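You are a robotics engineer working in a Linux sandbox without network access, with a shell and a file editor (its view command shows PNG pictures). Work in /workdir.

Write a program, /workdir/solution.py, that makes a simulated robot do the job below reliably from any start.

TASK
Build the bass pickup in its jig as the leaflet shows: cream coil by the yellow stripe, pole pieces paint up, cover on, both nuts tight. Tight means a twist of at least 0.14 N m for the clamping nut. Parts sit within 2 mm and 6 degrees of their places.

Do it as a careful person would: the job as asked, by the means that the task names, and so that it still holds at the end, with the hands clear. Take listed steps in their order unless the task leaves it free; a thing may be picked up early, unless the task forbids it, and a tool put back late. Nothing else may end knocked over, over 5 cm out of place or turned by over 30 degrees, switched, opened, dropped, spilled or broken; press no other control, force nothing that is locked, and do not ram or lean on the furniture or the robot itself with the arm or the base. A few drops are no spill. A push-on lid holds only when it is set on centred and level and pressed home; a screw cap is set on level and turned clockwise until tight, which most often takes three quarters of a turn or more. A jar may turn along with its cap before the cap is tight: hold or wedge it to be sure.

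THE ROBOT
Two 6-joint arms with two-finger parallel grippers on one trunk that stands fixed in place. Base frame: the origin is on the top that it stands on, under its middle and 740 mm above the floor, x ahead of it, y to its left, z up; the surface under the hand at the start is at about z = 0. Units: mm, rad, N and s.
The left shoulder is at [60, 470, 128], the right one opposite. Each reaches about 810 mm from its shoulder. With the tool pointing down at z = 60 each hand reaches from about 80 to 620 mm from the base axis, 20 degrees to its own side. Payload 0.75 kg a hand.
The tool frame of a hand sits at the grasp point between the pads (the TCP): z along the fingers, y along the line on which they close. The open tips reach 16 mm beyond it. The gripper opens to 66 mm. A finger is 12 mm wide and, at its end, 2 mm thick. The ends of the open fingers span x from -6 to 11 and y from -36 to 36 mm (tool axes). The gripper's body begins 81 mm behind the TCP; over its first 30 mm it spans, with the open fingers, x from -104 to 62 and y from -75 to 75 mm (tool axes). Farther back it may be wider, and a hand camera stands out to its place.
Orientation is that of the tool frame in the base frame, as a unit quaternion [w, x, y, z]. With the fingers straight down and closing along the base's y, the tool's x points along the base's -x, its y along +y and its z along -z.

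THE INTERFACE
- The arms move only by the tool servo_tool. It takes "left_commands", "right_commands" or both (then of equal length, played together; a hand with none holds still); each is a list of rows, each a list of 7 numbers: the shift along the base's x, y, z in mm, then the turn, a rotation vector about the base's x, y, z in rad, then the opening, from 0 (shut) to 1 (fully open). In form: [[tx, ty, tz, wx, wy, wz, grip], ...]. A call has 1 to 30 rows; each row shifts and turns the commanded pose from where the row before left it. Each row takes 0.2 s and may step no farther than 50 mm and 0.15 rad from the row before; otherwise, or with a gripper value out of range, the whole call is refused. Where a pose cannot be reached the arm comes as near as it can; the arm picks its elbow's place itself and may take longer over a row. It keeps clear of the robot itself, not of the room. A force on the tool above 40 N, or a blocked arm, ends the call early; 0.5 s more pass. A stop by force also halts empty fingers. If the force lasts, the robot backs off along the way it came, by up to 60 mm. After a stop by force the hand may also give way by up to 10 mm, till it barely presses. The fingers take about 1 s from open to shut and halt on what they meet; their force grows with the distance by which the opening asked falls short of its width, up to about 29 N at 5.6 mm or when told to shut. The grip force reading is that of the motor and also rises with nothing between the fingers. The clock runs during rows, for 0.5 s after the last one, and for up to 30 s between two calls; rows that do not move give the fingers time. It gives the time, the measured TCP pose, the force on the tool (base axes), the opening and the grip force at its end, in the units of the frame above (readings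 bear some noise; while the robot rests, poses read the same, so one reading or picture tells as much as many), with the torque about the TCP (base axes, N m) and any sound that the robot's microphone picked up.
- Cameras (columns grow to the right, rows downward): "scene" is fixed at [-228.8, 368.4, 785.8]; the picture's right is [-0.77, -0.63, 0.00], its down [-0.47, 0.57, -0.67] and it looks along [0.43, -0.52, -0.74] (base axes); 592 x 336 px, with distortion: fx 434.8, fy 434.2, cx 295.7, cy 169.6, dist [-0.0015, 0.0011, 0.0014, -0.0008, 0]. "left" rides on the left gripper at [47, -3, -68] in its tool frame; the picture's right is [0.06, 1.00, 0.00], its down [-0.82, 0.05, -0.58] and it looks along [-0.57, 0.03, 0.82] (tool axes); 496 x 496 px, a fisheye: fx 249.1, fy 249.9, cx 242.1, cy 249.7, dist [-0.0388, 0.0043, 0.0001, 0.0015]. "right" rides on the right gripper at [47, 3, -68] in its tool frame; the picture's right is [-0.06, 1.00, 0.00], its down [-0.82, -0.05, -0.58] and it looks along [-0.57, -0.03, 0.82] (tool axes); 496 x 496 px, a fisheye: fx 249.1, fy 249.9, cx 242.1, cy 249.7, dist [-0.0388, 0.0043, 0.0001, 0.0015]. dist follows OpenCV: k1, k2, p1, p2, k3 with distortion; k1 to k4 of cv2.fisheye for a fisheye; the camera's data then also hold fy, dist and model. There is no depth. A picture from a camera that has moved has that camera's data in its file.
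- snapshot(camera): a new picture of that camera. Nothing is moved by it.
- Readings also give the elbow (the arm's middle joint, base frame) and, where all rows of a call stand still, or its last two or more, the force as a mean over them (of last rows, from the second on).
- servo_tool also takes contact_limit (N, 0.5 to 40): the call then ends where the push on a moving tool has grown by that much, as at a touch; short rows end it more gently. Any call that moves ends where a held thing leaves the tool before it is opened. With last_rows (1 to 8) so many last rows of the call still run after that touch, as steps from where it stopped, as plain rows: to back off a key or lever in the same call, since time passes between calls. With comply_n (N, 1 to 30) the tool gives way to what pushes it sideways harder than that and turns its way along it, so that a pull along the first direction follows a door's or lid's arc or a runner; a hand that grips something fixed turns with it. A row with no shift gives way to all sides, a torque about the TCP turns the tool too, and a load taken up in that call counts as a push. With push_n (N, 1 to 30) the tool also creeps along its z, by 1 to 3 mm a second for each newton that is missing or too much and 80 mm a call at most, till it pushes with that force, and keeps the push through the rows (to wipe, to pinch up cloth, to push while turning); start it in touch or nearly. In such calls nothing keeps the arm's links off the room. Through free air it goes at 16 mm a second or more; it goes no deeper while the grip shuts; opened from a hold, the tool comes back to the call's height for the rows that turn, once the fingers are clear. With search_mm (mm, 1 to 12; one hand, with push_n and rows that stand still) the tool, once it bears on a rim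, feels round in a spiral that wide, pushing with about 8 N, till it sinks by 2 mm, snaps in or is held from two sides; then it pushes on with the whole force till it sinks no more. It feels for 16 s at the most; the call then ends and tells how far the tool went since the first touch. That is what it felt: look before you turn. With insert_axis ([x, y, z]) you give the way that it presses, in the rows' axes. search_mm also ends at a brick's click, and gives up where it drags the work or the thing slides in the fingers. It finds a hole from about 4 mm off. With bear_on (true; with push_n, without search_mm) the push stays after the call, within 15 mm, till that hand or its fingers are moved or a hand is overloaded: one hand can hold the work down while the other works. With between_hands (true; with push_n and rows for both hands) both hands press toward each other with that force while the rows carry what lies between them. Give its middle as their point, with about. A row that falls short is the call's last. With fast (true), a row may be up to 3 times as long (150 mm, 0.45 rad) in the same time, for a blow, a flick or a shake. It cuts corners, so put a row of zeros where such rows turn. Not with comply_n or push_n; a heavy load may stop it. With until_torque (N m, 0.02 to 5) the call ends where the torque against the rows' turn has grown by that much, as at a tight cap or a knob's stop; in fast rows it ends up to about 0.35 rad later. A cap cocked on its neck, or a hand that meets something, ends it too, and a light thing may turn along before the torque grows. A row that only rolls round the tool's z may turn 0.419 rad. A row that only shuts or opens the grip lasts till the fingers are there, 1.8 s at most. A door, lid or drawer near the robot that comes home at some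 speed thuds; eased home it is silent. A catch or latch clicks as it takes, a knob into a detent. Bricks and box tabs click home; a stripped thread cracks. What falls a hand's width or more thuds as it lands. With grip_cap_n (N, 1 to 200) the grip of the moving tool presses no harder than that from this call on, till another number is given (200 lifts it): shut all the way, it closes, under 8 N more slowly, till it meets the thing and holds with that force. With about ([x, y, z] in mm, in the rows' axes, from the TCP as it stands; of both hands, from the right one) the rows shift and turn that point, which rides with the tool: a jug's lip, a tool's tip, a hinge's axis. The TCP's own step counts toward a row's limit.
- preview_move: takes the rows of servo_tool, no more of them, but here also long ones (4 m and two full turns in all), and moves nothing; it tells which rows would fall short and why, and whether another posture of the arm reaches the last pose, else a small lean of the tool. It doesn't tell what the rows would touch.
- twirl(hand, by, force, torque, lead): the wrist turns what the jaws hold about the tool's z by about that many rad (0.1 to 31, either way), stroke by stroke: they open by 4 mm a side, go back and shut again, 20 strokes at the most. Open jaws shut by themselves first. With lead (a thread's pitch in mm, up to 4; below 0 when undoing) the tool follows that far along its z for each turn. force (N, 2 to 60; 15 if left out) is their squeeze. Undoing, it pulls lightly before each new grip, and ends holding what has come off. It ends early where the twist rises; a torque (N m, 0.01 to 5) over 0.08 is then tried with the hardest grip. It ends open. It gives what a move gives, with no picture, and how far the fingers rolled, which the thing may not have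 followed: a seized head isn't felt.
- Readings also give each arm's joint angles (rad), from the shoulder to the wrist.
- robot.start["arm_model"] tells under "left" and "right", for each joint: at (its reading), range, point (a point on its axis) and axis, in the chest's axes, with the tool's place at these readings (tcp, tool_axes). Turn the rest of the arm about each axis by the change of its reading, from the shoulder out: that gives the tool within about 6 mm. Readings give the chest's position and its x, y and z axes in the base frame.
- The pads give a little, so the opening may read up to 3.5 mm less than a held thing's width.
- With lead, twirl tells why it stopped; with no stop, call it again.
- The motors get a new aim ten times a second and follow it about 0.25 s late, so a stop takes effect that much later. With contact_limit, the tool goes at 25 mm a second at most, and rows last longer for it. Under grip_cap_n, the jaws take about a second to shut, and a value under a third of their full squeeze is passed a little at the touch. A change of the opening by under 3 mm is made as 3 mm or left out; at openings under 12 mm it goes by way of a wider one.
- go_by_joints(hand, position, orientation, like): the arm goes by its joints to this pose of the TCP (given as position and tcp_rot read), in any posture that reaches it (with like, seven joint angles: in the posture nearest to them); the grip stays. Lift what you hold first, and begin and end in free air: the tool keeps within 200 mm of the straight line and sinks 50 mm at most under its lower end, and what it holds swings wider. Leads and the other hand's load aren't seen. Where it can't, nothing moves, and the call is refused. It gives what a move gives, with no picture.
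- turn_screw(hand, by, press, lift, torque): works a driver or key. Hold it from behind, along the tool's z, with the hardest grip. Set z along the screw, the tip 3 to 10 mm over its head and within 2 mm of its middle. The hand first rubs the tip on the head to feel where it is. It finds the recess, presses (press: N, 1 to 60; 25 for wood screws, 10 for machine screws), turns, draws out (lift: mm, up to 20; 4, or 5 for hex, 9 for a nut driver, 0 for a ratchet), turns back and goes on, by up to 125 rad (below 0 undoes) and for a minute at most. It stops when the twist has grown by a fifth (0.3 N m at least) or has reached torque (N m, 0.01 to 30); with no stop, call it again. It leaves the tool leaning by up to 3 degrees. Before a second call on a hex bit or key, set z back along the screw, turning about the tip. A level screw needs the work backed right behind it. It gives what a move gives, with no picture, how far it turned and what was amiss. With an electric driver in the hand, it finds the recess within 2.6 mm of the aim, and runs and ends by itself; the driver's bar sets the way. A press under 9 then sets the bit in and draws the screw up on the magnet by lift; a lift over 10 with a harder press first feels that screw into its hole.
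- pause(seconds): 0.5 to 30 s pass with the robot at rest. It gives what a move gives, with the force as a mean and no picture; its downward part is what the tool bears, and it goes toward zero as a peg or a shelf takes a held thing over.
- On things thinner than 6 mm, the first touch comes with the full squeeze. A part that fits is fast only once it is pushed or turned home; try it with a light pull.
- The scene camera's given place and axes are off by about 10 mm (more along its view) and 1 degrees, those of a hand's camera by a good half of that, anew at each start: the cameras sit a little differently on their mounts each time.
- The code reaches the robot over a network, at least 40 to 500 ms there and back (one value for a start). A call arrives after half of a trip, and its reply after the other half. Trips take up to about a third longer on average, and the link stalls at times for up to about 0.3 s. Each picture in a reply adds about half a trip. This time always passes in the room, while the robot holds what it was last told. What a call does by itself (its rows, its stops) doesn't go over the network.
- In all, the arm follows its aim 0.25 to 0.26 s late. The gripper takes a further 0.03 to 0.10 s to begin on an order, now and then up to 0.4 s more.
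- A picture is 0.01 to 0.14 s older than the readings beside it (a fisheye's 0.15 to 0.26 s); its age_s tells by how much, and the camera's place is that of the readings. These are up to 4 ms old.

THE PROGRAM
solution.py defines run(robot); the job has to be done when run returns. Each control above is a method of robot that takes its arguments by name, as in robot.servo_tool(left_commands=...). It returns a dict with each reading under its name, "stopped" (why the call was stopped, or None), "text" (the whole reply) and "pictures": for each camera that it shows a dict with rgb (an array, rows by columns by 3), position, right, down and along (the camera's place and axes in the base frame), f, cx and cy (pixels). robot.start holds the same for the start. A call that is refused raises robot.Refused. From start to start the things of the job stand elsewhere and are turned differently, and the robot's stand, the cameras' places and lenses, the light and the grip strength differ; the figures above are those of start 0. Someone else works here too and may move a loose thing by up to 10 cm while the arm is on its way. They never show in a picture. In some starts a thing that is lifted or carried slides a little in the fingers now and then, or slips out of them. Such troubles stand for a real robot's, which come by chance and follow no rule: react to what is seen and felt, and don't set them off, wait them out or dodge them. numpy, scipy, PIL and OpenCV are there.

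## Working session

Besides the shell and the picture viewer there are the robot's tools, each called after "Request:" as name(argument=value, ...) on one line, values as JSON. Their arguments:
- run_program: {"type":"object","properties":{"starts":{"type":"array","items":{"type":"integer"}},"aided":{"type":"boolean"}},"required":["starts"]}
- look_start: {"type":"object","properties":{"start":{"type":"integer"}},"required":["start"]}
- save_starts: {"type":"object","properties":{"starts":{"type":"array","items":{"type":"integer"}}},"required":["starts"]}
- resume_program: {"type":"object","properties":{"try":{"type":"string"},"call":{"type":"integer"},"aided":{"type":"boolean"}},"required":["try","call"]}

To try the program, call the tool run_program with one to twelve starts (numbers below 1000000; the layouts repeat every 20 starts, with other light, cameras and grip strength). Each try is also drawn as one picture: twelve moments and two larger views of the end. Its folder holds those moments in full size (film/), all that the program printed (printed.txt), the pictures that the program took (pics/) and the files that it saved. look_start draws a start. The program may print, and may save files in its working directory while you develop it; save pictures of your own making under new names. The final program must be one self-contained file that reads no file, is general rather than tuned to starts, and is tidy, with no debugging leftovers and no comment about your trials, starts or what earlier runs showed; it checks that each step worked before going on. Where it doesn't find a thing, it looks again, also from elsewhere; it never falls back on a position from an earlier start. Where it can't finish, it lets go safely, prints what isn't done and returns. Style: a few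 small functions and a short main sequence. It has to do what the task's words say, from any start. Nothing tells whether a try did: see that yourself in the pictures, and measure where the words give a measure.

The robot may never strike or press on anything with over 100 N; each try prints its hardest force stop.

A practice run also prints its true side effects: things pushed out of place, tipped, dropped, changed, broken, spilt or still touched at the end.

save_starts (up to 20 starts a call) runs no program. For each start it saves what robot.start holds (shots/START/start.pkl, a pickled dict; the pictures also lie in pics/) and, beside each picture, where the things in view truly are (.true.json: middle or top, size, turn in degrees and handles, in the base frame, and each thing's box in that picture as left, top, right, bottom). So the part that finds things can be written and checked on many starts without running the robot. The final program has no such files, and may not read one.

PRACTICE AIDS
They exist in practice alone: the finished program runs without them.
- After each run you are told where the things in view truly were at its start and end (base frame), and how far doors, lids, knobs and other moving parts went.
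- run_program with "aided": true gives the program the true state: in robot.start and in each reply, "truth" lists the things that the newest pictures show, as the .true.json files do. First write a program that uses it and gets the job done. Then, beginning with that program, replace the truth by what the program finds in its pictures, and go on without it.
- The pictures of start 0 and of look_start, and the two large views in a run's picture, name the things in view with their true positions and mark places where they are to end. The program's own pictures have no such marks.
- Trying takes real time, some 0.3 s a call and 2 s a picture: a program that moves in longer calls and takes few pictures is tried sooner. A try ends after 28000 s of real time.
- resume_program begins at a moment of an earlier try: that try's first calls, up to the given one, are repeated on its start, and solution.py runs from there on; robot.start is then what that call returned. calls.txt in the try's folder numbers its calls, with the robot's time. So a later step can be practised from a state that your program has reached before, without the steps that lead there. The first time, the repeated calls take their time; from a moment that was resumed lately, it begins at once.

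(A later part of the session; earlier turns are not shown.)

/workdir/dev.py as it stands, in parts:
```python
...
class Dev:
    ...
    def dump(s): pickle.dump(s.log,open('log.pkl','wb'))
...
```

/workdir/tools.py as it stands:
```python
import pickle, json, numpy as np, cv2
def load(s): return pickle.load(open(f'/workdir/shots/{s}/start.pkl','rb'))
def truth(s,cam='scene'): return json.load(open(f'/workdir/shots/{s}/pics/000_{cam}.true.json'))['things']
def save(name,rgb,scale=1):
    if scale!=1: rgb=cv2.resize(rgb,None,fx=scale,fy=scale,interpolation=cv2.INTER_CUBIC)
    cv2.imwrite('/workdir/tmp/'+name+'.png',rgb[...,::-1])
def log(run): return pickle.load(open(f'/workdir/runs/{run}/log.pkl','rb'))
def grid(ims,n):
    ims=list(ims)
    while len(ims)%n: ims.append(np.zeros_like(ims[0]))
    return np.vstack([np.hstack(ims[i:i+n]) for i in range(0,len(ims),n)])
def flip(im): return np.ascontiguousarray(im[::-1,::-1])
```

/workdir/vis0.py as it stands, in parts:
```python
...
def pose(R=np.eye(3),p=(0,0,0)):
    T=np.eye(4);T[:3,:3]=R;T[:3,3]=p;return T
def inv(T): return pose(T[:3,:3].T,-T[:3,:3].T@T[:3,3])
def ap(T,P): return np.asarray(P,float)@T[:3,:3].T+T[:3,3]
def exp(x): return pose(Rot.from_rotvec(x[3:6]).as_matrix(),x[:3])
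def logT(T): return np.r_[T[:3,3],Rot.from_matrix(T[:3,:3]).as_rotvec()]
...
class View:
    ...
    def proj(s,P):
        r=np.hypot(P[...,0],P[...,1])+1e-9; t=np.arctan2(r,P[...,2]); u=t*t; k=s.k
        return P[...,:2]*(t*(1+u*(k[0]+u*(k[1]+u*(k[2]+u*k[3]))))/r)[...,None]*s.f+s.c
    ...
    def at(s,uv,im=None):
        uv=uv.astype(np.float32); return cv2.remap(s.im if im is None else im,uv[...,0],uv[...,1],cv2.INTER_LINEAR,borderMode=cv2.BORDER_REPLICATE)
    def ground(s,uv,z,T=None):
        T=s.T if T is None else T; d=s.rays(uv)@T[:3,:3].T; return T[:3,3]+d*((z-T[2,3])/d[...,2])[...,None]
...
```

View /workdir/tmp/a.png

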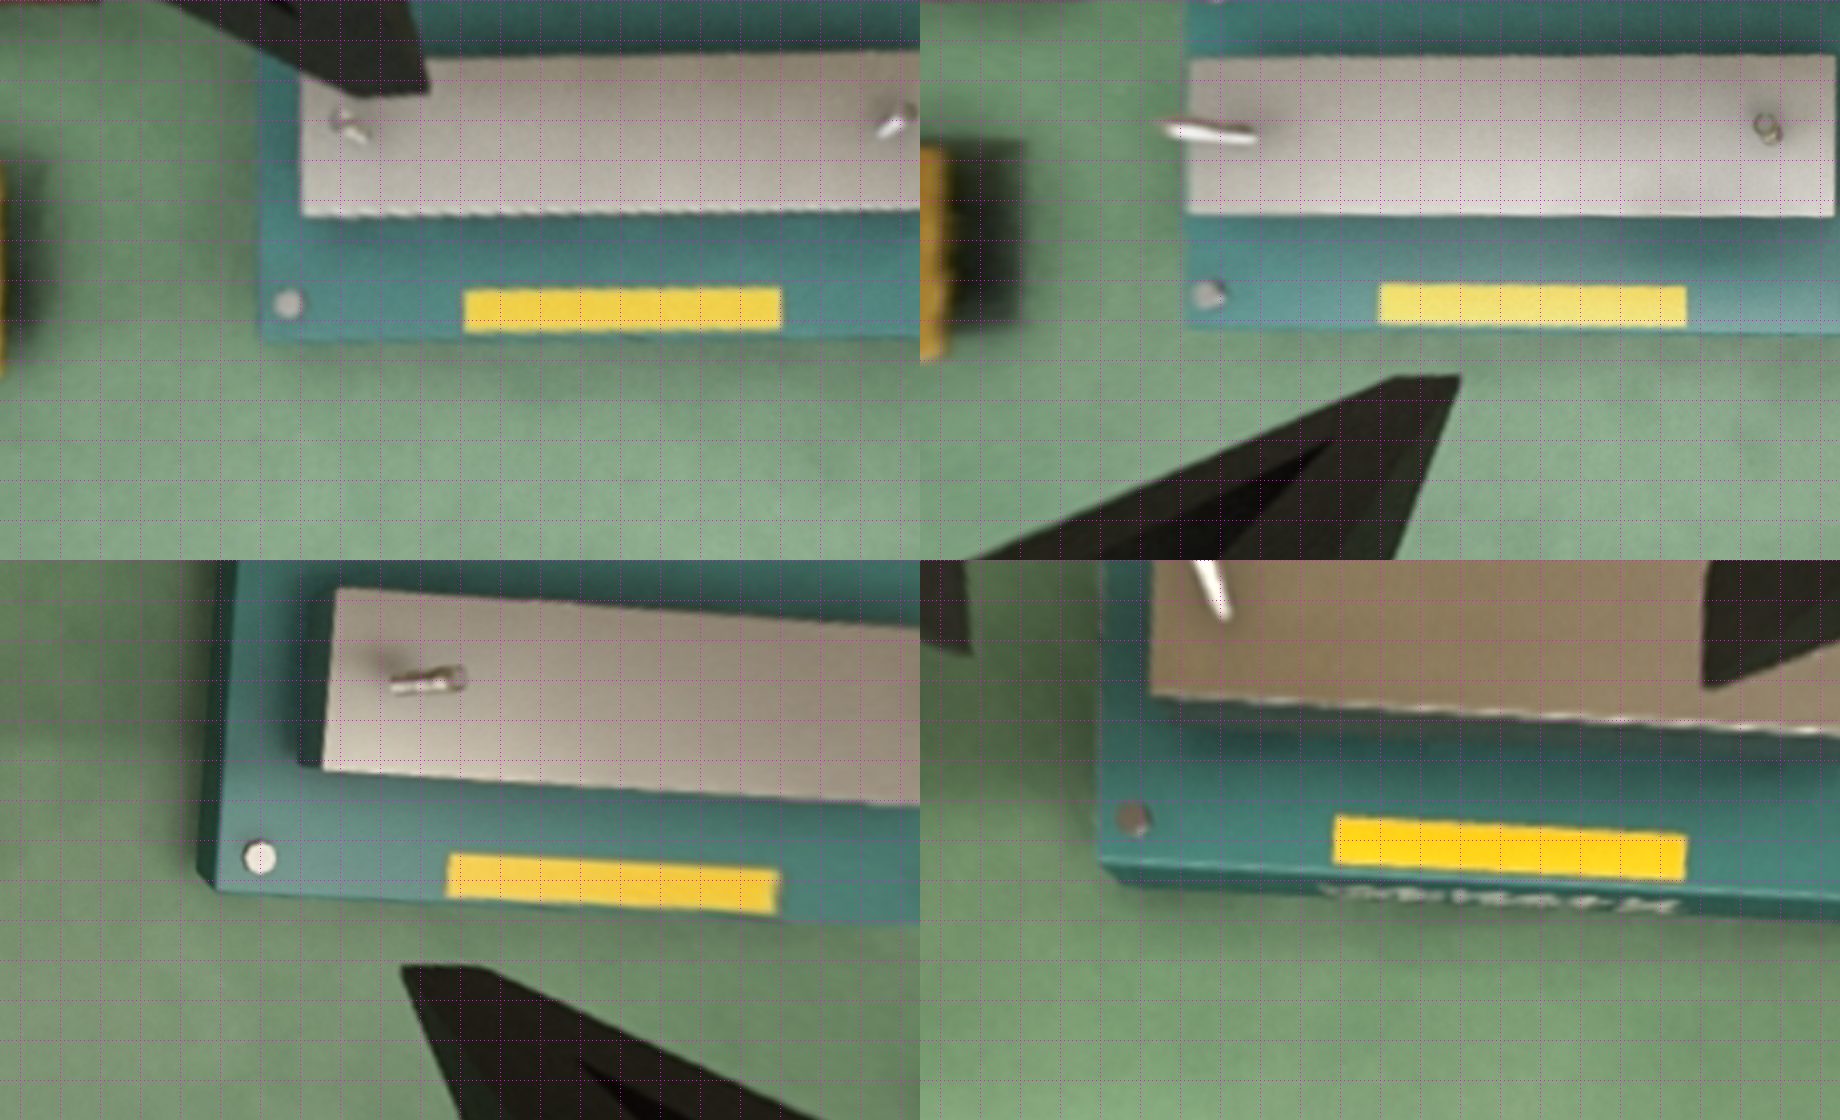

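```bash
cd /workdir; cat >> vis0.py <<'E'
class Shape:
    def __init__(s): s.P=[];s.D=[];s.G=[];s.rods=[];s.boxes=[];s.cyls=[];s.n=0
    def add(s,P,D): s.P.append(P);s.D.append(D);s.G.append(np.full(len(P),s.n));s.n+=1
    def line(s,a,b,n):
        a,b=np.array(a,float),np.array(b,float); t=(np.arange(n)[:,None]+1)/(n+1)
        s.add(a+t*(b-a),np.tile((b-a)/np.linalg.norm(b-a),(n,1)))
    def rect(s,x0,x1,y0,y1,z,nx,ny):
        for y in (y0,y1): s.line((x0,y,z),(x1,y,z),nx)
        for x in (x0,x1): s.line((x,y0,z),(x,y1,z),ny)
    def ring(s,x,y,z,r,n=12):
        a=np.arange(n)*2*np.pi/n; c,n_=np.cos(a),np.sin(a)
        s.add(np.stack([x+r*c,y+r*n_,z+0*a],1),np.stack([-n_,c,0*a],1))
    def box(s,*b): s.boxes.append(np.array(b,float).reshape(3,2).T)
    def rod(s,x,y,r,z0,z1,n=4): s.rods.append((x,y,r,z0,z1,n))
    def cyl(s,x,y,r,z0,z1): s.cyls.append((x,y,r,z0,z1))
    def edges(s,eye):
        P=list(s.P);D=list(s.D);G=list(s.G)
        for j,(x,y,r,z0,z1,n) in enumerate(s.rods):
            d=eye[:2]-(x,y); a=np.arctan2(d[1],d[0]); b=np.arccos(min(r/np.linalg.norm(d),1))
            for c in (a-b,a+b):
                z=z0+(z1-z0)*(np.arange(n)+1)/(n+1)
                P.append(np.stack([z*0+x+r*np.cos(c),z*0+y+r*np.sin(c),z],1));D.append(np.tile([0,0,1.],(n,1)));G.append(np.full(n,s.n+j))
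        return np.vstack(P),np.vstack(D),np.concatenate(G)
    def hides(s,eye,P,grow=-0.15):
        d=P-eye; d[np.abs(d)<1e-9]=1e-9; hid=np.zeros(len(P),bool)
        for lo,hi in s.boxes:
            a=(lo-grow-eye)/d;b=(hi+grow-eye)/d
            t0=np.minimum(a,b).max(1);t1=np.maximum(a,b).min(1); hid|=(t0<t1)&(t0<1)&(t1>0)
        for x,y,r,z0,z1 in s.cyls:
            o=eye[:2]-(x,y); A=(d[:,:2]**2).sum(1);B=d[:,:2]@o;q=B*B-A*(o@o-(r+grow)**2); sq=np.sqrt(np.maximum(q,0))
            a=(z0-grow-eye[2])/d[:,2];b=(z1+grow-eye[2])/d[:,2]
            t0=np.maximum((-B-sq)/A,np.minimum(a,b));t1=np.minimum((-B+sq)/A,np.maximum(a,b)); hid|=(q>0)&(t0<t1)&(t0<1)&(t1>0)
        return hid
def dark_mask(v):
    g=v.im.max(-1); m=(g<62).astype(np.uint8)
    m=cv2.morphologyEx(m,cv2.MORPH_OPEN,np.ones((5,5),np.uint8))
    n,lab=cv2.connectedComponents(m); m=np.isin(lab,[l for l in {lab[0,0],lab[0,-1],lab[-1,0],lab[-1,-1]} if l]).astype(np.uint8)
    v.free=1-cv2.dilate(m,np.ones((7,7),np.uint8))
def match(v,shape,T,r,others=()):
    eye=inv(T)[:3,3]; P,D,G=shape.edges(eye); ok=~shape.hides(eye,P)
    for sh,To in others: M=inv(To)@T; ok&=~sh.hides(inv(To)[:3,3],ap(M,P),0.5)
    uv=v.proj(ap(T,P)); t=v.proj(ap(T,P+0.1*D))-uv; t/=np.linalg.norm(t,axis=1,keepdims=True)+1e-12
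    ij=np.clip(uv.round().astype(int),0,495); ok&=(v.free[ij[:,1],ij[:,0]]>0)&(uv.min(1)>3)&(uv.max(1)<492)
    idx=np.nonzero(ok)[0]
    if len(idx)<6: return None
    uv,t=uv[idx],t[idx]; n=np.stack([-t[:,1],t[:,0]],1); o=np.arange(-r-1,r+1.01,0.5)
    pts=uv[:,None]+o[None,:,None]*n[:,None]
    prof=sum(v.at(pts+k*t[:,None]) for k in (-.8,0,.8))/3
    g=np.linalg.norm(prof[:,2:]-prof[:,:-2],axis=-1); o=o[1:-1]
    peak=(g[:,1:-1]>=g[:,2:])&(g[:,1:-1]>g[:,:-2]); sc=np.where(peak,np.minimum(g[:,1:-1],25)*np.exp(-0.5*(o[1:-1]/(0.7*r))**2),0)
    j=sc.argmax(1)+1; k=np.arange(len(j)); a,b,c=g[k,j-1],g[k,j],g[k,j+1]
    off=o[j]+0.5*np.clip(0.5*(a-c)/np.minimum(a-2*b+c,-1e-6),-1,1)
    w=np.clip((b-2)/8,0,1)*(sc.max(1)>0)
    return dict(idx=idx,P=P[idx],n=n,uv=uv+off[:,None]*n,w=w,off=off,G=G[idx],uv0=uv)
def fit(v,shape,T,radii=(12,8,5,3,2,2),sig=(20,20,20,.2,.2,.2),others=()):
    T0=T; W=1/np.array(sig,float)
    for r in radii:
        m=match(v,shape,T,r,others)
        if m is None: return T,0,None
        for it in range(4):
            f=lambda T:((v.proj(ap(T,m['P']))-m['uv'])*m['n']).sum(1)
            e=f(T); J=np.stack([(f(T@exp(d))-e)/1e-4 for d in np.eye(6)*1e-4],1)
            w=m['w']/(1+(e/(0.25*r))**2)**(2 if it>1 else 1)
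            H=J.T@(J*w[:,None])+np.diag(W*W); T=T@exp(-np.linalg.solve(H,J.T@(w*e)+W*W*logT(inv(T0)@T)))
    m['e']=f(T); m['H']=H
    return T,float(np.mean((m['w']>0.2)&(np.abs(m['e'])<0.8))),m
def draw(v,items,scale=3):
    im=cv2.resize(v.rgb,None,fx=scale,fy=scale,interpolation=cv2.INTER_CUBIC)
    for shape,T in items:
        m=match(v,shape,T,2)
        if m is None: continue
        for p,o,w in zip(m['uv0'],m['off'],m['w']):
            cv2.circle(im,tuple(np.round(((p+.5)*scale-.5)*16).astype(int)),18,(255,0,255) if abs(o)<.8 and w>.2 else (255,0,0) if w>.2 else (0,0,255),-1,cv2.LINE_AA,4)
    return im
E
cat > ba_jig.py <<'E'
from tools import *; from vis0 import *
p0=dict(bx=48,by=90,hb=12,kx=18,ky=74,hk=22,s0=-46,s1=-36,sx=40,sy=82,sr=3.5,sh=13,ty=64,tr=2,th=36)
def jig(p):
    p=type('P',(),p); s=Shape()
    s.rect(-p.bx,p.bx,-p.by,p.by,p.hb,20,36); s.box(-p.bx,p.bx,-p.by,p.by,0,p.hb)
    s.rect(-p.kx,p.kx,-p.ky,p.ky,p.hk,10,36); s.box(-p.kx,p.kx,-p.ky,p.ky,0,p.hk)
    s.rect(p.s0,p.s1,-40,40,p.hb,4,24)
    for a in (-1,1):
        for b in (-1,1): s.ring(a*p.sx,b*p.sy,p.sh,p.sr)
        s.ring(0,a*p.ty,p.th,p.tr,8); s.rod(0,a*p.ty,p.tr,p.hk,p.th); s.cyl(0,a*p.ty,p.tr,p.hk,p.th)
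    return s
def init(v):
    hsv=cv2.cvtColor(v.rgb,cv2.COLOR_RGB2HSV); m=((hsv[...,0]>18)&(hsv[...,0]<35)&(hsv[...,1]>90)&(hsv[...,2]>170)).astype(np.uint8)
    n,lab,st,c=cv2.connectedComponentsWithStats(m); best=None
    for l in range(1,n):
        if st[l,4]<100: continue
        y,x=np.nonzero(lab==l); g=v.ground(np.stack([x,y],1),12); lo,hi=g.min(0),g.max(0)
        e=abs(hi[1]-lo[1]-80)+abs(hi[0]-lo[0]-13)+0.1*np.linalg.norm((lo+hi)[:2]/2-(200,-40))
        if best is None or e<best[0]: best=e,(lo+hi)/2
    return best and inv(v.T)@pose(p=[best[1][0]+41,best[1][1],0])
def find(v,sh,T,n=10):
    rng=np.random.default_rng(0); R=[]
    for k in range(n):
        R.append(fit(v,sh,T@exp(rng.normal(size=6)*[4,4,5,.04,.04,.04]*(k>0))))
        if R[-1][1]>.8: break
    return max(R,key=lambda r:r[1]*(len(r[2]['w']) if r[2] else 0))
def bundle(V,Ts,make,p,fixed=(),rounds=3,r=3):
    keys=[k for k in p if k not in fixed]
    for _ in range(rounds):
        sh=make(p); shs=[make({**p,k:p[k]+1e-3}) for k in keys]; H=np.eye(len(keys))*1e-2; g=np.zeros(len(keys))
        for i,v in enumerate(V):
            Ts[i],sc,m=fit(v,sh,Ts[i],(r,r)); T=Ts[i]; eye=inv(T)[:3,3]
            f=lambda T,P:((v.proj(ap(T,P))-m['uv'])*m['n']).sum(1)
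            P=sh.edges(eye)[0][m['idx']]; e=f(T,P)
            A=np.stack([(f(T@exp(d),P)-e)/1e-4 for d in np.eye(6)*1e-4],1); B=np.stack([(f(T,s.edges(eye)[0][m['idx']])-e)/1e-3 for s in shs],1)
            w=(m['w']/(1+(e/(.25*r))**2))[:,None]; B=B-A@np.linalg.solve(A.T@(A*w),A.T@(B*w)); H+=B.T@(B*w); g+=B.T@(w[:,0]*e)
        d=-np.linalg.solve(H,g); p={**p,**{k:p[k]+x for k,x in zip(keys,d)}}
    print({k:round(float(x),2) for k,x in p.items()}); return p
if __name__=='__main__':
    L=[e for e in log('005_start0') if e['tag']=='jig']; V=[View(e['pic']) for e in L]
    for v in V: dark_mask(v)
    p=p0
    for it in range(3):
        sh=jig(p); R=[find(v,sh,init(v)) if init(v) is not None else (None,0,None) for v in V]; sc=np.array([r[1] for r in R]); print(sc)
        good=np.argsort(-sc)[:25]; Ts=[R[i][0] for i in good]
        for r in (6,4,3,2): p=bundle([V[i] for i in good],Ts,jig,p,r=r)
    save('a',grid([draw(V[good[i]],[(jig(p),Ts[i])],2) for i in (0,10,15,24)],2))
E
time python3 ba_jig.py
```

```text
[0.49 0.6  0.47 0.65 0.76 0.7  0.67 0.65 0.64 0.69 0.33 0.57 0.34 0.45 0.72 0.72 0.79 0.62 0.38 0.63 0.69 0.81 0.68 0.65 0.66 0.71 0.73 0.58 0.71 0.65 0.58 0.68 0.65 0.64 0.7  0.69 0.41 0.71 0.71
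 0.71]
{'bx': 48.38, 'by': 92.95, 'hb': 11.28, 'kx': 18.7, 'ky': 77.1, 'hk': 22.95, 's0': -46.71, 's1': -36.38, 'sx': 39.65, 'sy': 84.32, 'sr': 3.34, 'sh': 12.84, 'ty': 64.85, 'tr': 0.73, 'th': 35.93}
{'bx': 48.46, 'by': 93.02, 'hb': 11.22, 'kx': 18.7, 'ky': 77.12, 'hk': 22.98, 's0': -46.68, 's1': -36.35, 'sx': 39.65, 'sy': 84.34, 'sr': 3.35, 'sh': 12.9, 'ty': 64.85, 'tr': 0.28, 'th': 35.89}
{'bx': 48.56, 'by': 93.05, 'hb': 11.19, 'kx': 18.72, 'ky': 77.15, 'hk': 22.95, 's0': -46.67, 's1': -36.34, 'sx': 39.67, 'sy': 84.36, 'sr': 3.35, 'sh': 12.88, 'ty': 64.94, 'tr': 0.08, 'th': 35.98}
{'bx': 48.73, 'by': 93.05, 'hb': 11.14, 'kx': 18.76, 'ky': 77.19, 'hk': 22.91, 's0': -46.64, 's1': -36.32, 'sx': 39.67, 'sy': 84.36, 'sr': 3.33, 'sh': 12.86, 'ty': 65.1, 'tr': 0.04, 'th': 36.09}
[0.93 0.9  0.94 0.92 0.88 0.85 0.9  0.8  0.84 0.76 0.63 0.63 0.51 0.83 0.54 0.81 0.95 0.87 0.44 0.93 0.94 0.95 0.95 0.93 0.9  0.85 0.99 0.8  0.9  0.83 0.78 0.91 0.9  0.81 0.79 0.82 0.57 0.98 0.93
 0.97]
{'bx': 48.31, 'by': 92.85, 'hb': 11.2, 'kx': 18.66, 'ky': 77.05, 'hk': 23.06, 's0': -46.43, 's1': -36.15, 'sx': 39.45, 'sy': 84.26, 'sr': 3.34, 'sh': 12.66, 'ty': 63.79, 'tr': -0.0, 'th': 36.08}
{'bx': 48.44, 'by': 92.91, 'hb': 11.12, 'kx': 18.7, 'ky': 77.09, 'hk': 22.97, 's0': -46.47, 's1': -36.19, 'sx': 39.53, 'sy': 84.27, 'sr': 3.37, 'sh': 12.76, 'ty': 63.62, 'tr': -0.02, 'th': 36.15}
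{'bx': 48.52, 'by': 92.95, 'hb': 11.11, 'kx': 18.72, 'ky': 77.13, 'hk': 22.94, 's0': -46.5, 's1': -36.22, 'sx': 39.58, 'sy': 84.29, 'sr': 3.37, 'sh': 12.78, 'ty': 63.61, 'tr': -0.02, 'th': 36.17}
{'bx': 48.62, 'by': 92.97, 'hb': 11.07, 'kx': 18.75, 'ky': 77.15, 'hk': 22.92, 's0': -46.5, 's1': -36.21, 'sx': 39.6, 'sy': 84.29, 'sr': 3.36, 'sh': 12.81, 'ty': 63.67, 'tr': -0.02, 'th': 36.2}
[0.93 0.92 0.94 0.91 0.88 0.83 0.9  0.82 0.84 0.75 0.57 0.62 0.44 0.73 0.73 0.77 0.81 0.88 0.44 0.93 0.95 0.97 0.97 0.92 0.93 0.87 0.99 0.78 0.86 0.82 0.8  0.92 0.91 0.81 0.8  0.84 0.56 0.99 0.95
 0.97]
{'bx': 48.37, 'by': 92.91, 'hb': 11.14, 'kx': 18.71, 'ky': 77.1, 'hk': 22.97, 's0': -46.52, 's1': -36.21, 'sx': 39.52, 'sy': 84.32, 'sr': 3.35, 'sh': 12.6, 'ty': 63.53, 'tr': -0.05, 'th': 36.28}
{'bx': 48.49, 'by': 92.95, 'hb': 11.1, 'kx': 18.73, 'ky': 77.13, 'hk': 22.91, 's0': -46.55, 's1': -36.23, 'sx': 39.59, 'sy': 84.31, 'sr': 3.37, 'sh': 12.73, 'ty': 63.57, 'tr': -0.05, 'th': 36.26}
{'bx': 48.56, 'by': 92.96, 'hb': 11.09, 'kx': 18.75, 'ky': 77.15, 'hk': 22.88, 's0': -46.55, 's1': -36.23, 'sx': 39.61, 'sy': 84.31, 'sr': 3.37, 'sh': 12.76, 'ty': 63.61, 'tr': -0.04, 'th': 36.26}
{'bx': 48.68, 'by': 92.99, 'hb': 11.06, 'kx': 18.77, 'ky': 77.17, 'hk': 22.86, 's0': -46.55, 's1': -36.23, 'sx': 39.63, 'sy': 84.31, 'sr': 3.36, 'sh': 12.79, 'ty': 63.67, 'tr': -0.02, 'th': 36.28}
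real	0m21.123s
user	0m20.887s
sys	0m0.270s
```

View /workdir/tmp/a.png

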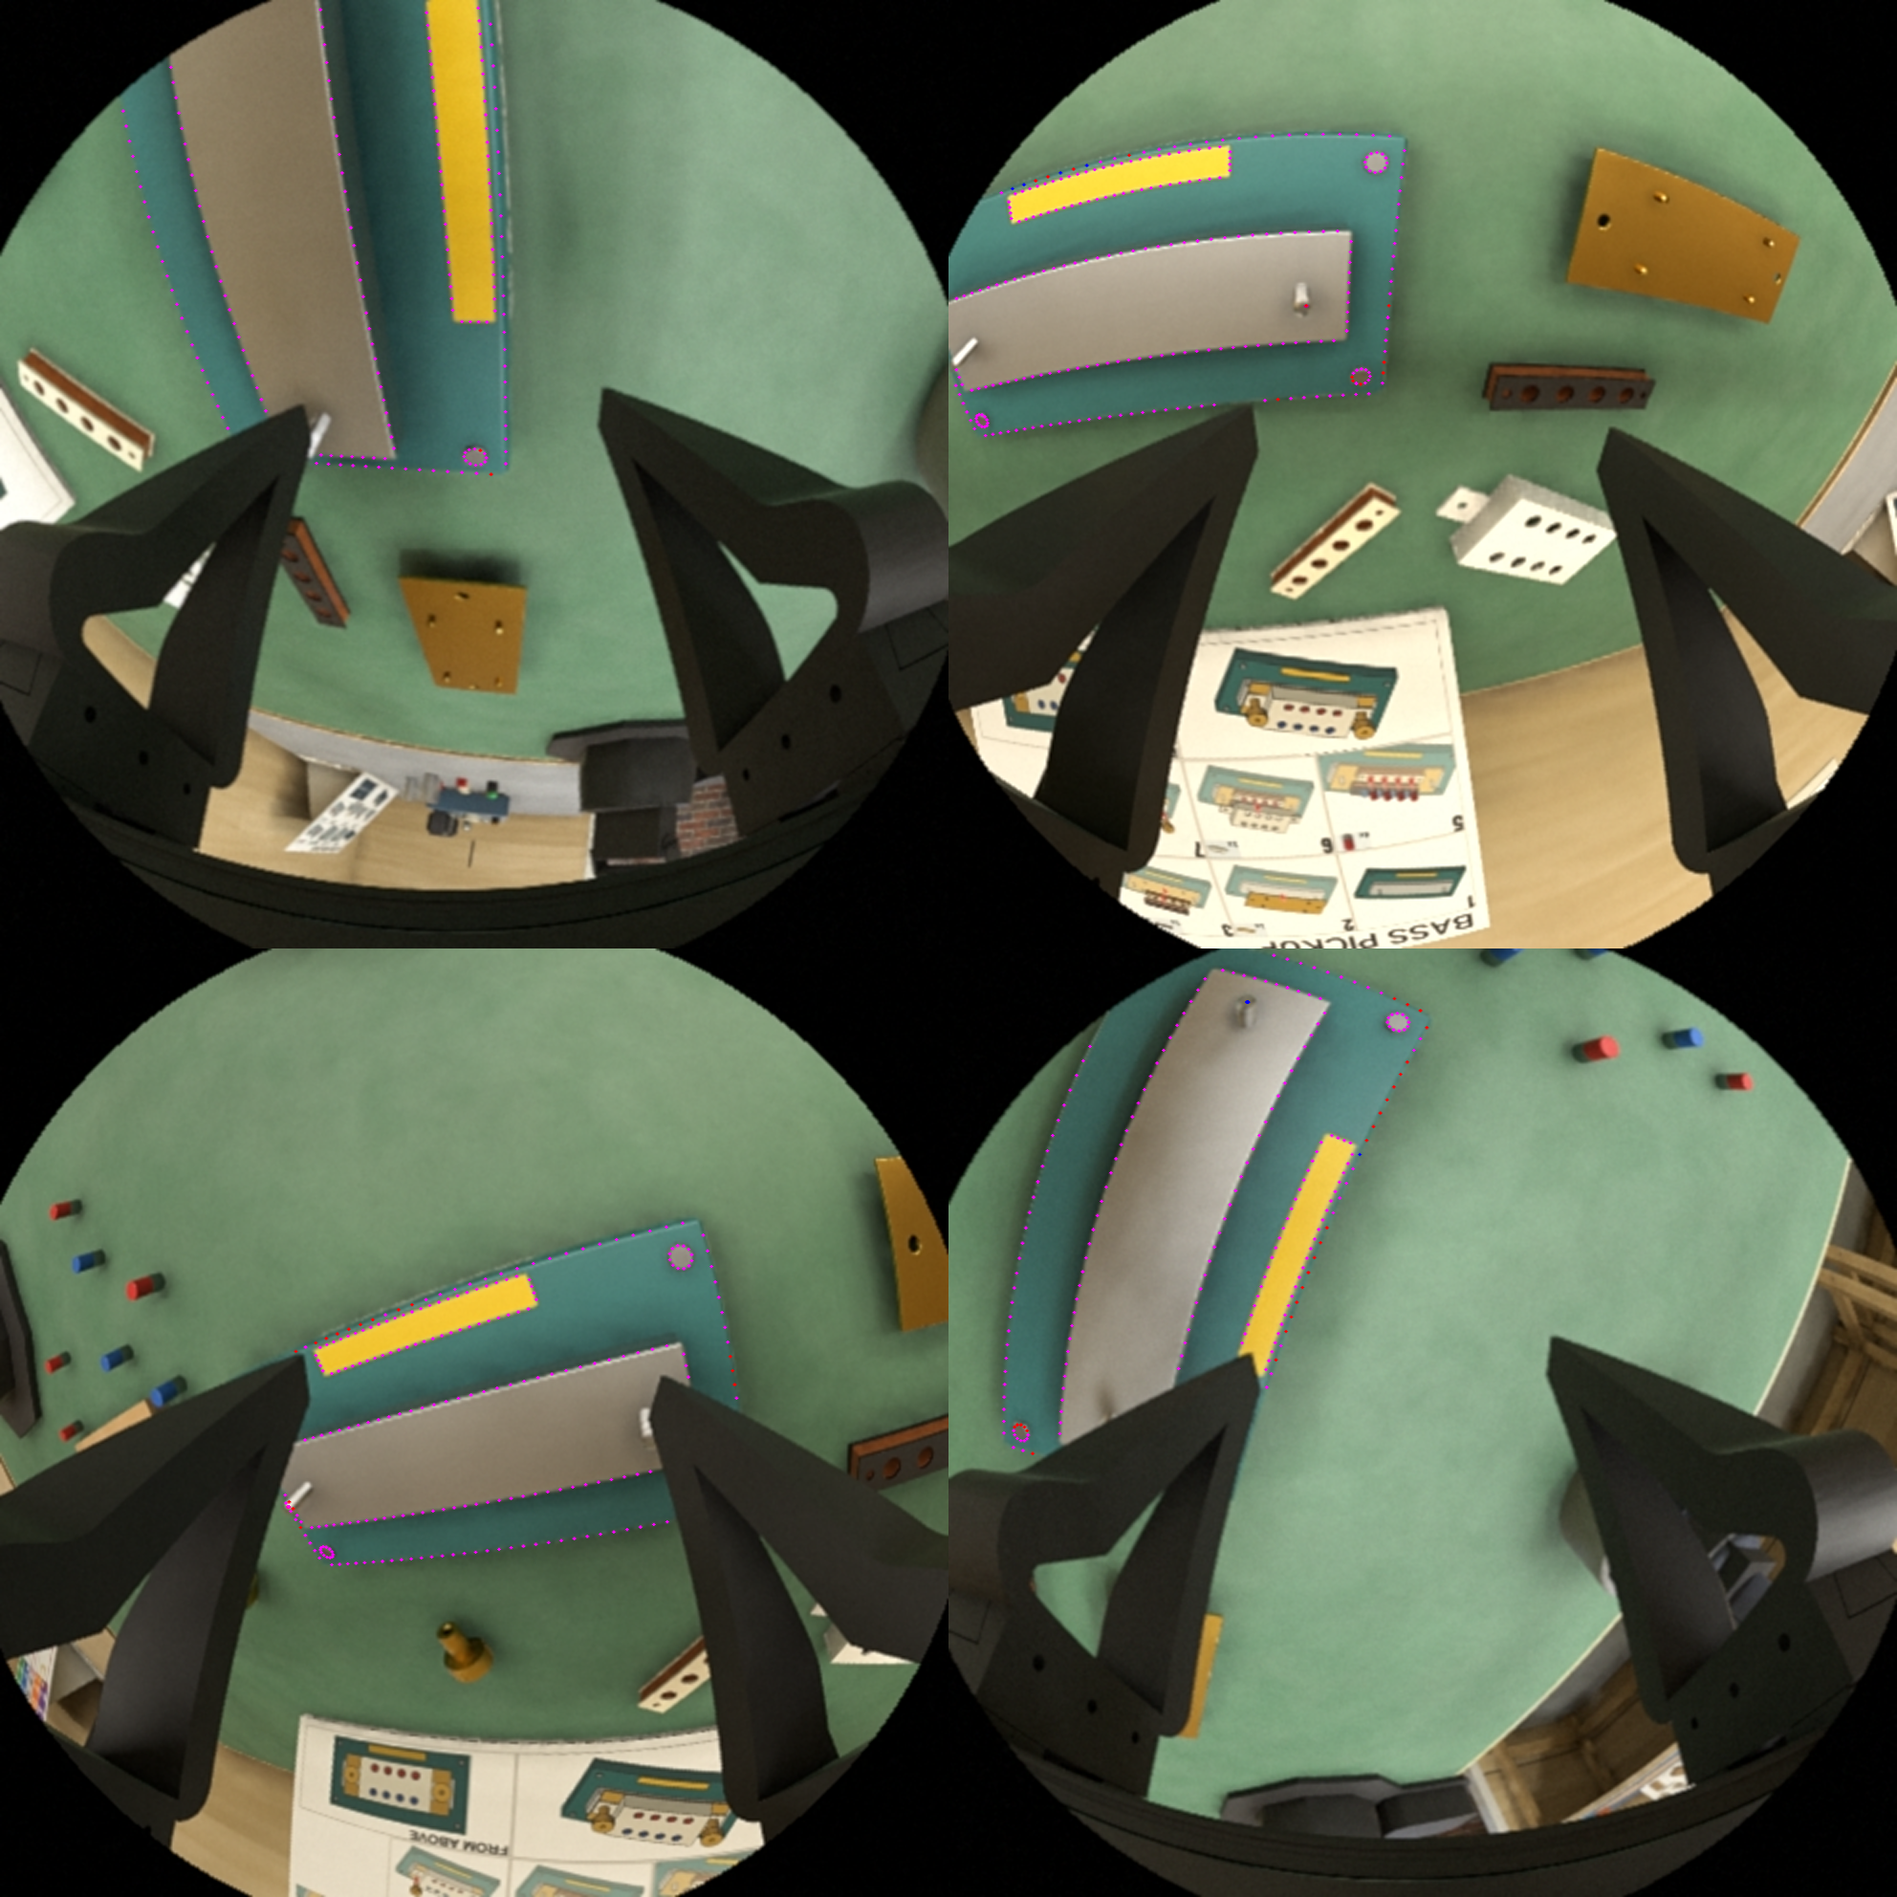

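```bash
cd /workdir; cat > kin0.py <<'E'
from tools import *; from vis0 import *
import ba_jig, os
def jig():
    s=Shape()
    s.rect(-48.5,48.5,-93,93,12,20,36); s.box(-48.5,48.5,-93,93,0,12)
    s.rect(-18.5,18.5,-77,77,24,10,36); s.box(-18.5,18.5,-77,77,0,24)
    s.rect(-46.5,-36.3,-40,40,12.2,4,24)
    for a in (-1,1):
        for b in (-1,1): s.ring(a*39.5,b*84,13.5,3.4)
    return s
def fk(model,q):
    T=np.eye(4); ax=[];pt=[]
    for j in (0,1,3,4,5,6):
        a=np.array(model['axis'][j]);a/=np.linalg.norm(a);p=np.array(model['point'][j])+[0,0,128]
        ax.append(T[:3,:3]@a);pt.append(ap(T,p))
        R=Rot.from_rotvec(a*(q[j]-model['at'][j])).as_matrix(); T=T@pose(R,p-R@p)
    R=Rot.from_matrix(np.array(model['tool_axes']).T).as_matrix()
    return T@pose(R,np.array(model['tcp'])+[0,0,128]),np.array(ax),np.array(pt)
def data(run):
    f=f'tmp/{run}.pkl'
    if not os.path.exists(f):
        out=[]; sh=jig()
        for e in log(run):
            if e['tag']!='jig': continue
            v=View(e['pic']); dark_mask(v); T=ba_jig.init(v)
            if T is None: continue
            T,sc,m=ba_jig.find(v,sh,T,20)
            if sc>.75 and len(m['w'])>120: out.append(dict(h=e['h'],r=e['r'],cmd=e['cmd'],Tc=v.T,T=T,sc=sc,H=m['H']))
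        pickle.dump(out,open(f,'wb'))
    return pickle.load(open(f,'rb')),pickle.load(open(f'runs/{run}/start.pkl','rb'))
if __name__=='__main__':
  print({(t['name'],tuple(t['size'])) for i in range(20) for t in truth(i)})
  for run in ('005_start0','005_start20','005_start17'):
    D,st=data(run)
    for h in ('left','right'):
        E=[d for d in D if d['h']==h]; model=st['arm_model'][h]
        e=np.array([deg(logT(inv(tcp(d))@fk(model,d['r'][h+'_joint angles'])[0])) for d in E]); 
        M=np.array([deg(logT(inv(tcp(d))@d['Tc'])) for d in E])
        M2=np.array([deg(logT(inv(fk(model,d['r'][h+'_joint angles'])[0])@d['Tc'])) for d in E])
        print(run,h,len(E),'fk-read',e.mean(0),e.std(0),'mount',M.mean(0),M.std(0),M2.std(0))
        if run=='005_start0':
            for d in E: print('   ',deg(logT(d['Tc']@d['T'])),np.array(d['r'][h+'_joint angles']))
E
time python3 kin0.py
```

```text
{('clamping nut', (22.0, 22.0, 30.0)), ('pickup coil', (92.0, 18.0, 12.0)), ('pickup baseplate', (146.0, 57.0, 8.0)), ('leaflet', (420.0, 193.0, 265.0)), ('pole piece', (10.0, 10.0, 20.0)), ('pickup cover', (146.0, 57.0, 20.0))}
005_start0 left 18 fk-read [ 0.11 -0.01  0.07 -0.    0.01 -0.01] [0.28 0.27 0.42 0.06 0.06 0.08] mount [ 47.02  -2.93 -68.43 -28.08 -26.43  83.63] [0.19 0.2  0.16 0.05 0.05 0.04] [0.32 0.26 0.4  0.05 0.05 0.05]
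    [264.51 -47.95  17.85   1.62  -1.6   -2.33] [ 1.35  0.64  0.    0.94 -0.14  1.61  1.35]
    [265.16 -45.99  14.81   1.81  -1.67  -1.92] [ 1.2   0.74  0.    0.72 -0.04  1.89  1.19]
    [262.63 -46.1   17.28   1.89  -1.74  -1.76] [ 1.3   0.77  0.    0.73 -0.3   1.72  1.27]
    [266.23 -43.99  11.25   2.07  -2.19  -3.52] [1.13 0.55 0.   1.25 0.26 1.29 0.55]
    [265.21 -43.53  12.92   2.47  -2.43  -3.25] [ 1.22  0.33  0.    1.56 -0.1   0.98  0.22]
    [271.72 -42.98   9.36   2.41  -1.91  -3.15] [ 1.04  0.58  0.    1.09  0.27  1.56 -0.55]
    [268.64 -50.9   16.33   2.14  -2.92  -3.03] [ 1.28  0.53  0.    1.24 -0.06  1.49 -0.29]
    [266.62 -45.05  11.4    2.45  -2.08  -3.35] [ 1.12  0.45  0.    1.42  0.06  1.22 -0.47]
    [269.38 -48.31  16.01   2.6   -2.81  -2.79] [ 1.24  0.59  0.    1.13 -0.08  1.44 -0.32]
    [271.36 -50.68  18.42   2.66  -2.49  -1.93] [ 1.29  0.88  0.    0.5  -0.18  1.94 -0.86]
    [267.43 -48.33  16.34   2.61  -2.68  -2.4 ] [ 1.25  0.83  0.    0.79 -0.16  1.66  0.19]
    [261.3  -45.38  12.33   2.01  -1.77  -3.51] [1.18 0.55 0.   1.36 0.04 1.08 1.16]
    [258.81 -51.61  15.4    0.87  -1.18  -2.91] [ 1.25  0.65  0.    1.11 -0.2   1.43  2.31]
    [261.9  -53.31  15.16   0.63  -1.42  -2.85] [1.14 0.57 0.   1.19 0.15 1.58 2.69]
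    [260.26 -50.49  14.84  -0.66  -1.04  -2.75] [1.11 0.51 0.   1.29 0.05 1.39 2.67]
    [260.17 -51.56  15.48   1.01  -1.87  -2.83] [ 1.23  0.56  0.    1.18 -0.06  1.54  2.28]
    [265.71 -45.06  14.25   1.68  -1.37  -1.95] [1.17 0.87 0.   0.53 0.04 1.89 1.18]
    [262.07 -46.74  15.01   2.07  -1.6   -2.16] [ 1.24  0.62  0.    1.03 -0.25  1.68  1.22]
005_start0 right 19 fk-read [0.04 0.02 0.08 0.02 0.03 0.01] [0.19 0.34 0.3  0.07 0.05 0.04] mount [ 47.03   2.85 -68.87 -26.86 -28.53  90.21] [0.17 0.17 0.13 0.05 0.05 0.04] [0.26 0.29 0.28 0.05 0.05 0.04]
    [267.66 -60.67  -2.53  -1.92   1.34  -0.34] [ 1.25  0.29  0.    1.48 -0.23  1.18  1.32]
    [264.19 -60.69  -3.06  -1.47   2.16   0.14] [1.22 0.55 0.   1.22 0.08 1.64 1.21]
    [264.68 -58.15  -5.05  -1.78   1.84   0.26] [1.16 0.22 0.   1.64 0.13 1.11 1.12]
    [269.09 -60.15  -1.97  -2.29   0.82  -0.43] [ 1.32  0.48  0.    1.3  -0.22  1.46  0.83]
    [267.61 -54.79  -3.07  -2.29   0.08  -0.02] [1.18 0.31 0.   1.51 0.11 1.21 0.1 ]
    [265.56 -51.5   -1.37  -1.68  -0.36   0.37] [ 1.11  0.45  0.    1.34  0.26  1.41 -0.51]
    [269.71 -51.67  -2.    -2.19  -0.32  -0.59] [ 1.27  0.44  0.    1.55 -0.13  0.96 -0.24]
    [267.69 -51.99  -2.82  -2.21   0.23  -0.26] [ 1.1   0.3   0.    1.67  0.06  1.03 -0.5 ]
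    [267.34 -55.45  -1.95  -1.64  -0.71   0.45] [ 1.23  0.64  0.    0.92  0.02  1.83 -0.34]
    [264.08 -51.9   -1.58  -1.25  -0.33   0.48] [ 1.2   0.6   0.    1.19  0.12  1.66 -0.9 ]
    [265.93 -53.45  -2.8   -2.     0.92   0.41] [ 1.05  0.55  0.    1.32  0.23  1.45 -0.04]
    [262.76 -57.64  -4.02  -1.45   1.48   0.6 ] [1.07 0.34 0.   1.44 0.27 1.32 1.02]
    [264.84 -61.41  -1.57  -1.29   1.74  -0.28] [ 1.24  0.55  0.    1.13 -0.2   1.5   1.78]
    [261.19 -56.11  -2.91   0.12   1.95   0.33] [1.07 0.52 0.   1.38 0.31 1.19 2.01]
    [259.36 -59.4   -1.04   0.48   2.07  -0.32] [ 1.15  0.54  0.    1.23 -0.01  1.59  2.72]
    [259.22 -56.35  -4.4    0.42   2.     0.05] [1.13 0.3  0.   1.62 0.11 1.1  2.65]
    [264.55 -56.18  -4.13  -1.28   1.59   0.49] [1.06 0.42 0.   1.52 0.3  1.22 0.96]
    [266.91 -60.44  -2.88  -1.65   1.56  -0.06] [ 1.25  0.37  0.    1.4  -0.14  1.27  1.28]
    [266.27 -61.08  -1.99  -1.55   1.29  -0.22] [ 1.19  0.53  0.    1.25 -0.09  1.56  1.19]
005_start20 left 17 fk-read [-0.05  0.05 -0.1  -0.01  0.01 -0.03] [0.23 0.3  0.35 0.05 0.05 0.06] mount [ 47.17  -2.89 -68.5  -28.08 -26.43  83.7 ] [0.2  0.24 0.16 0.07 0.06 0.05] [0.29 0.36 0.37 0.09 0.06 0.05]
005_start20 right 19 fk-read [-0.06 -0.03  0.   -0.03 -0.   -0.01] [0.16 0.25 0.26 0.06 0.06 0.08] mount [ 47.01   2.74 -68.83 -26.9  -28.5   90.29] [0.12 0.14 0.19 0.07 0.05 0.06] [0.17 0.24 0.22 0.09 0.06 0.05]
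005_start17 left 16 fk-read [ 0.07 -0.02 -0.02 -0.02  0.02  0.01] [0.2  0.28 0.33 0.06 0.05 0.06] mount [ 47.09  -2.93 -68.4  -28.09 -26.36  83.63] [0.21 0.21 0.1  0.09 0.08 0.04] [0.23 0.3  0.34 0.1  0.07 0.05]
005_start17 right 19 fk-read [-0.02  0.03  0.09 -0.02  0.02 -0.01] [0.25 0.26 0.26 0.07 0.07 0.07] mount [ 47.06   2.74 -68.95 -26.93 -28.45  90.19] [0.18 0.18 0.15 0.09 0.1  0.06] [0.29 0.26 0.22 0.1  0.09 0.03]
real	0m9.757s
user	0m9.539s
sys	0m0.259s
```

```bash
cd /workdir; cat > kin1.py <<'E'
from kin0 import *
def ik(model,T,q):
    q=np.array(q,float)
    for _ in range(6):
        F,ax,pt=fk(model,q); J=np.vstack([np.cross(ax,F[:3,3]-pt).T,ax.T])
        e=np.r_[T[:3,3]-F[:3,3],Rot.from_matrix(T[:3,:3]@F[:3,:3].T).as_rotvec()]
        q[[0,1,3,4,5,6]]+=np.linalg.solve(J,e)
    return q
def grav(F,ax,pt):
    # rough link masses
    cs=[((pt[1]+pt[2])/2,1.0,2),((pt[2]+pt[4])/2,.9,3),(pt[4],.3,4),(pt[5],.3,5),(ap(F,[-10,0,-90]),.6,6)]
    return np.array([sum(m*9.81e-3*np.cross(c-pt[j],[0,0,-1])@ax[j] for c,m,k in cs if j<k) for j in range(6)])
if __name__=='__main__':
  for run in ('005_start0','005_start20','005_start17'):
    D,st=data(run); print(run)
    M={h:exp(np.mean([logT(inv(tcp(d))@d['Tc']) for d in D if d['h']==h],0)) for h in ('left','right')}
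    for d in D:
        model=st['arm_model'][d['h']]; q=d['r'][d['h']+'_joint angles']; d['q']=ik(model,d['Tc']@inv(M[d['h']]),q)
        F,ax,pt=fk(model,d['q']); d['g']=grav(F,ax,pt); d['s']=(ik(model,pose(d['cmd'][1],d['cmd'][0]),q)-d['q'])[[0,1,3,4,5,6]]
    if run=='005_start0': print(np.array([np.r_[d['g'],np.degrees(d['s'])] for d in D])[::3])
    for mode in ((0,0),(1,0),(1,1)):
        def res(x,raw=False):
            out=[]
            for d in D:
                k=3+24*(d['h']=='right'); q=d['q'].copy()
                q[[0,1,3,4,5,6]]+=np.radians(x[k:k+6]+mode[0]*x[k+12:k+18]*d['g']+mode[1]*x[k+18:k+24]*np.tanh(d['s']/.003))
                C=fk(st['arm_model'][d['h']],q)[0]@exp(np.r_[x[k+6:k+9],np.radians(x[k+9:k+12])])@M[d['h']]
                Ct=pose(p=x[:3])@inv(d['T']); tip=ap(inv(M[d['h']]),[0,0,0])
                out.append(np.r_[ap(C,tip)-ap(Ct,tip),np.degrees(Rot.from_matrix(C[:3,:3]@Ct[:3,:3].T).as_rotvec())])
            if raw: return np.array(out)
            return np.r_[(np.array(out)/[.5,.5,.5,.15,.15,.15]).ravel(),x[3:]/np.tile([2]*6+[6]*3+[.7]*3+[1]*6+[.5]*6,2)]
        s=least_squares(res,np.r_[260,-50,0,np.zeros(48)],loss='soft_l1'); x=s.x
        print(' mode',mode,'rms',res(x,True).std(0),'jig',x[:3])
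        if mode[0]: 
          for k in (3,27): print('    off',x[k:k+6],'mount',x[k+6:k+12],'grav',x[k+12:k+18],'back',x[k+18:k+24])
E
time python3 kin1.py
```

```text
005_start0
[[ 0.   10.61  4.83  0.19 -0.02 -0.   -0.    1.4  -2.1   0.47  1.15 -0.06]
 [ 0.   10.13  4.82 -0.19  0.08  0.01 -0.02 -0.86 -0.92 -0.14  0.48 -0.26]
 [ 0.    9.92  4.71  0.04 -0.05 -0.    0.72 -1.52  0.4  -1.58 -0.76  1.09]
 [ 0.   11.49  4.64  0.12 -0.12  0.    0.45 -1.42  3.28 -1.09 -2.82  0.47]
 [ 0.   10.55  4.69  0.23 -0.09  0.01 -0.74  0.56 -0.54  1.22 -0.7  -0.05]
 [ 0.    9.98  4.62  0.1  -0.17 -0.   -0.35  0.6  -0.44  0.93 -0.61 -0.53]
 [ 0.    8.62  4.95  0.25  0.18  0.01 -0.22  0.78 -0.95  0.47  0.23 -0.39]
 [ 0.    9.58  4.72  0.24 -0.05 -0.01  0.11  1.06 -1.55 -0.22  0.94 -0.01]
 [ 0.    9.32  4.66  0.07  0.23 -0.01  0.37 -1.6   0.26 -1.44 -0.7   1.16]
 [ 0.   10.07  4.49 -0.16 -0.25  0.02  0.33 -2.56  0.88 -0.96 -1.42 -0.01]
 [ 0.   10.09  4.77  0.25 -0.05  0.   -0.46  0.62 -1.13  0.86  0.32 -0.46]
 [ 0.    8.34  4.63 -0.07  0.06 -0.   -0.75 -2.17  1.21  1.61 -2.05 -1.69]
 [ 0.    9.75  4.57  0.14 -0.17 -0.01 -0.41  0.71 -1.05  0.47  0.47 -0.37]]
 mode (0, 0) rms [0.57 0.57 0.61 0.31 0.34 0.09] jig [265.58 -51.32   5.31]
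 mode (1, 0) rms [0.56 0.58 0.58 0.3  0.34 0.09] jig [264.62 -51.71   5.34]
    off [-1.1  -0.56 -0.11  2.83 -0.53  1.22] mount [-1.37 -3.53 11.66  0.34 -0.83 -0.13] grav [-0.    0.02  0.09  0.21  0.21  0.2 ] back [ 0.  0. -0. -0. -0.  0.]
    off [ 0.27 -0.49  1.45 -0.31 -0.96  0.3 ] mount [ 4.07  2.16 -7.14 -0.89 -1.07  0.04] grav [-0.    0.02 -0.24  0.36 -0.03 -0.24] back [0. 0. 0. 0. 0. 0.]
 mode (1, 1) rms [0.57 0.63 0.57 0.3  0.32 0.08] jig [264.83 -51.79   5.71]
    off [-1.11 -0.47 -0.47  2.81 -0.53  1.21] mount [-1.58 -3.75 11.39  0.35 -0.8  -0.13] grav [-0.    0.01  0.17  0.34  0.22  0.2 ] back [-0.06  0.02  0.03 -0.06  0.05 -0.06]
    off [ 0.24 -0.72  0.83 -0.33 -1.03  0.25] mount [ 3.7   2.53 -7.38 -0.9  -1.01  0.03] grav [-0.    0.03 -0.09  0.29 -0.11 -0.19] back [-0.1  -0.    0.03 -0.09  0.07 -0.17]
005_start20
 mode (0, 0) rms [0.69 0.59 0.57 0.26 0.38 0.1 ] jig [264.86 -51.54   5.14]
 mode (1, 0) rms [0.68 0.57 0.55 0.25 0.38 0.09] jig [263.47 -52.25   5.46]
    off [-1.02 -0.73 -0.64  2.91 -0.86  1.34] mount [ 2.39  3.6  -6.4  -0.04 -0.11 -0.14] grav [ 0.    0.02  0.25  0.1  -0.1   0.17] back [ 0. -0.  0.  0.  0. -0.]
    off [ 0.39 -0.67  1.52 -0.36 -0.83  0.7 ] mount [ 9.19 -0.14 -7.87 -0.21 -0.57  0.08] grav [ 0.    0.03 -0.25  0.38 -0.07  0.16] back [0. 0. 0. 0. 0. 0.]
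 mode (1, 1) rms [0.72 0.58 0.51 0.25 0.36 0.09] jig [263.85 -52.28   5.16]
    off [-1.06 -0.59 -0.75  2.88 -0.89  1.32] mount [ 2.16  3.31 -6.37  0.01 -0.11 -0.14] grav [-0.    0.    0.29  0.24  0.04  0.13] back [-0.04  0.01  0.01 -0.02  0.09 -0.02]
    off [ 0.36 -0.62  0.93 -0.38 -0.84  0.66] mount [ 9.39 -0.2  -7.74 -0.22 -0.57  0.08] grav [-0.    0.03 -0.12  0.38 -0.04  0.2 ] back [0.03 0.   0.07 0.03 0.02 0.01]
005_start17
 mode (0, 0) rms [0.72 0.67 0.61 0.3  0.39 0.1 ] jig [267.09 -46.73   4.49]
 mode (1, 0) rms [0.67 0.68 0.52 0.29 0.38 0.1 ] jig [264.85 -48.09   5.04]
    off [-0.34  0.09 -1.21 -0.83  0.77 -0.33] mount [-6.13  1.31 -2.11 -0.49 -0.34  0.04] grav [0.   0.02 0.22 0.1  0.16 0.22] back [ 0.  0. -0.  0.  0. -0.]
    off [ 0.42 -1.73  2.07  2.16 -3.22 -1.12] mount [ 4.26 -2.57  2.43 -0.19 -0.13 -0.12] grav [ 0.    0.08 -0.24  0.58  0.06 -0.22] back [0. 0. 0. 0. 0. 0.]
 mode (1, 1) rms [0.68 0.71 0.48 0.3  0.37 0.09] jig [264.76 -48.65   5.86]
    off [-0.31  0.27 -1.52 -0.82  0.79 -0.31] mount [-6.37  1.12 -2.63 -0.55 -0.26  0.04] grav [-0.    0.01  0.27  0.16  0.08  0.23] back [-0.08  0.02  0.01 -0.09 -0.01 -0.05]
    off [ 0.41 -1.92  1.87  2.14 -3.17 -1.12] mount [ 4.27 -2.47  2.3  -0.21 -0.13 -0.12] grav [-0.    0.08 -0.17  0.58  0.1  -0.15] back [-0.    0.02  0.06  0.01  0.07 -0.04]
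real	1m35.735s
user	1m52.135s
sys	0m0.142s
```

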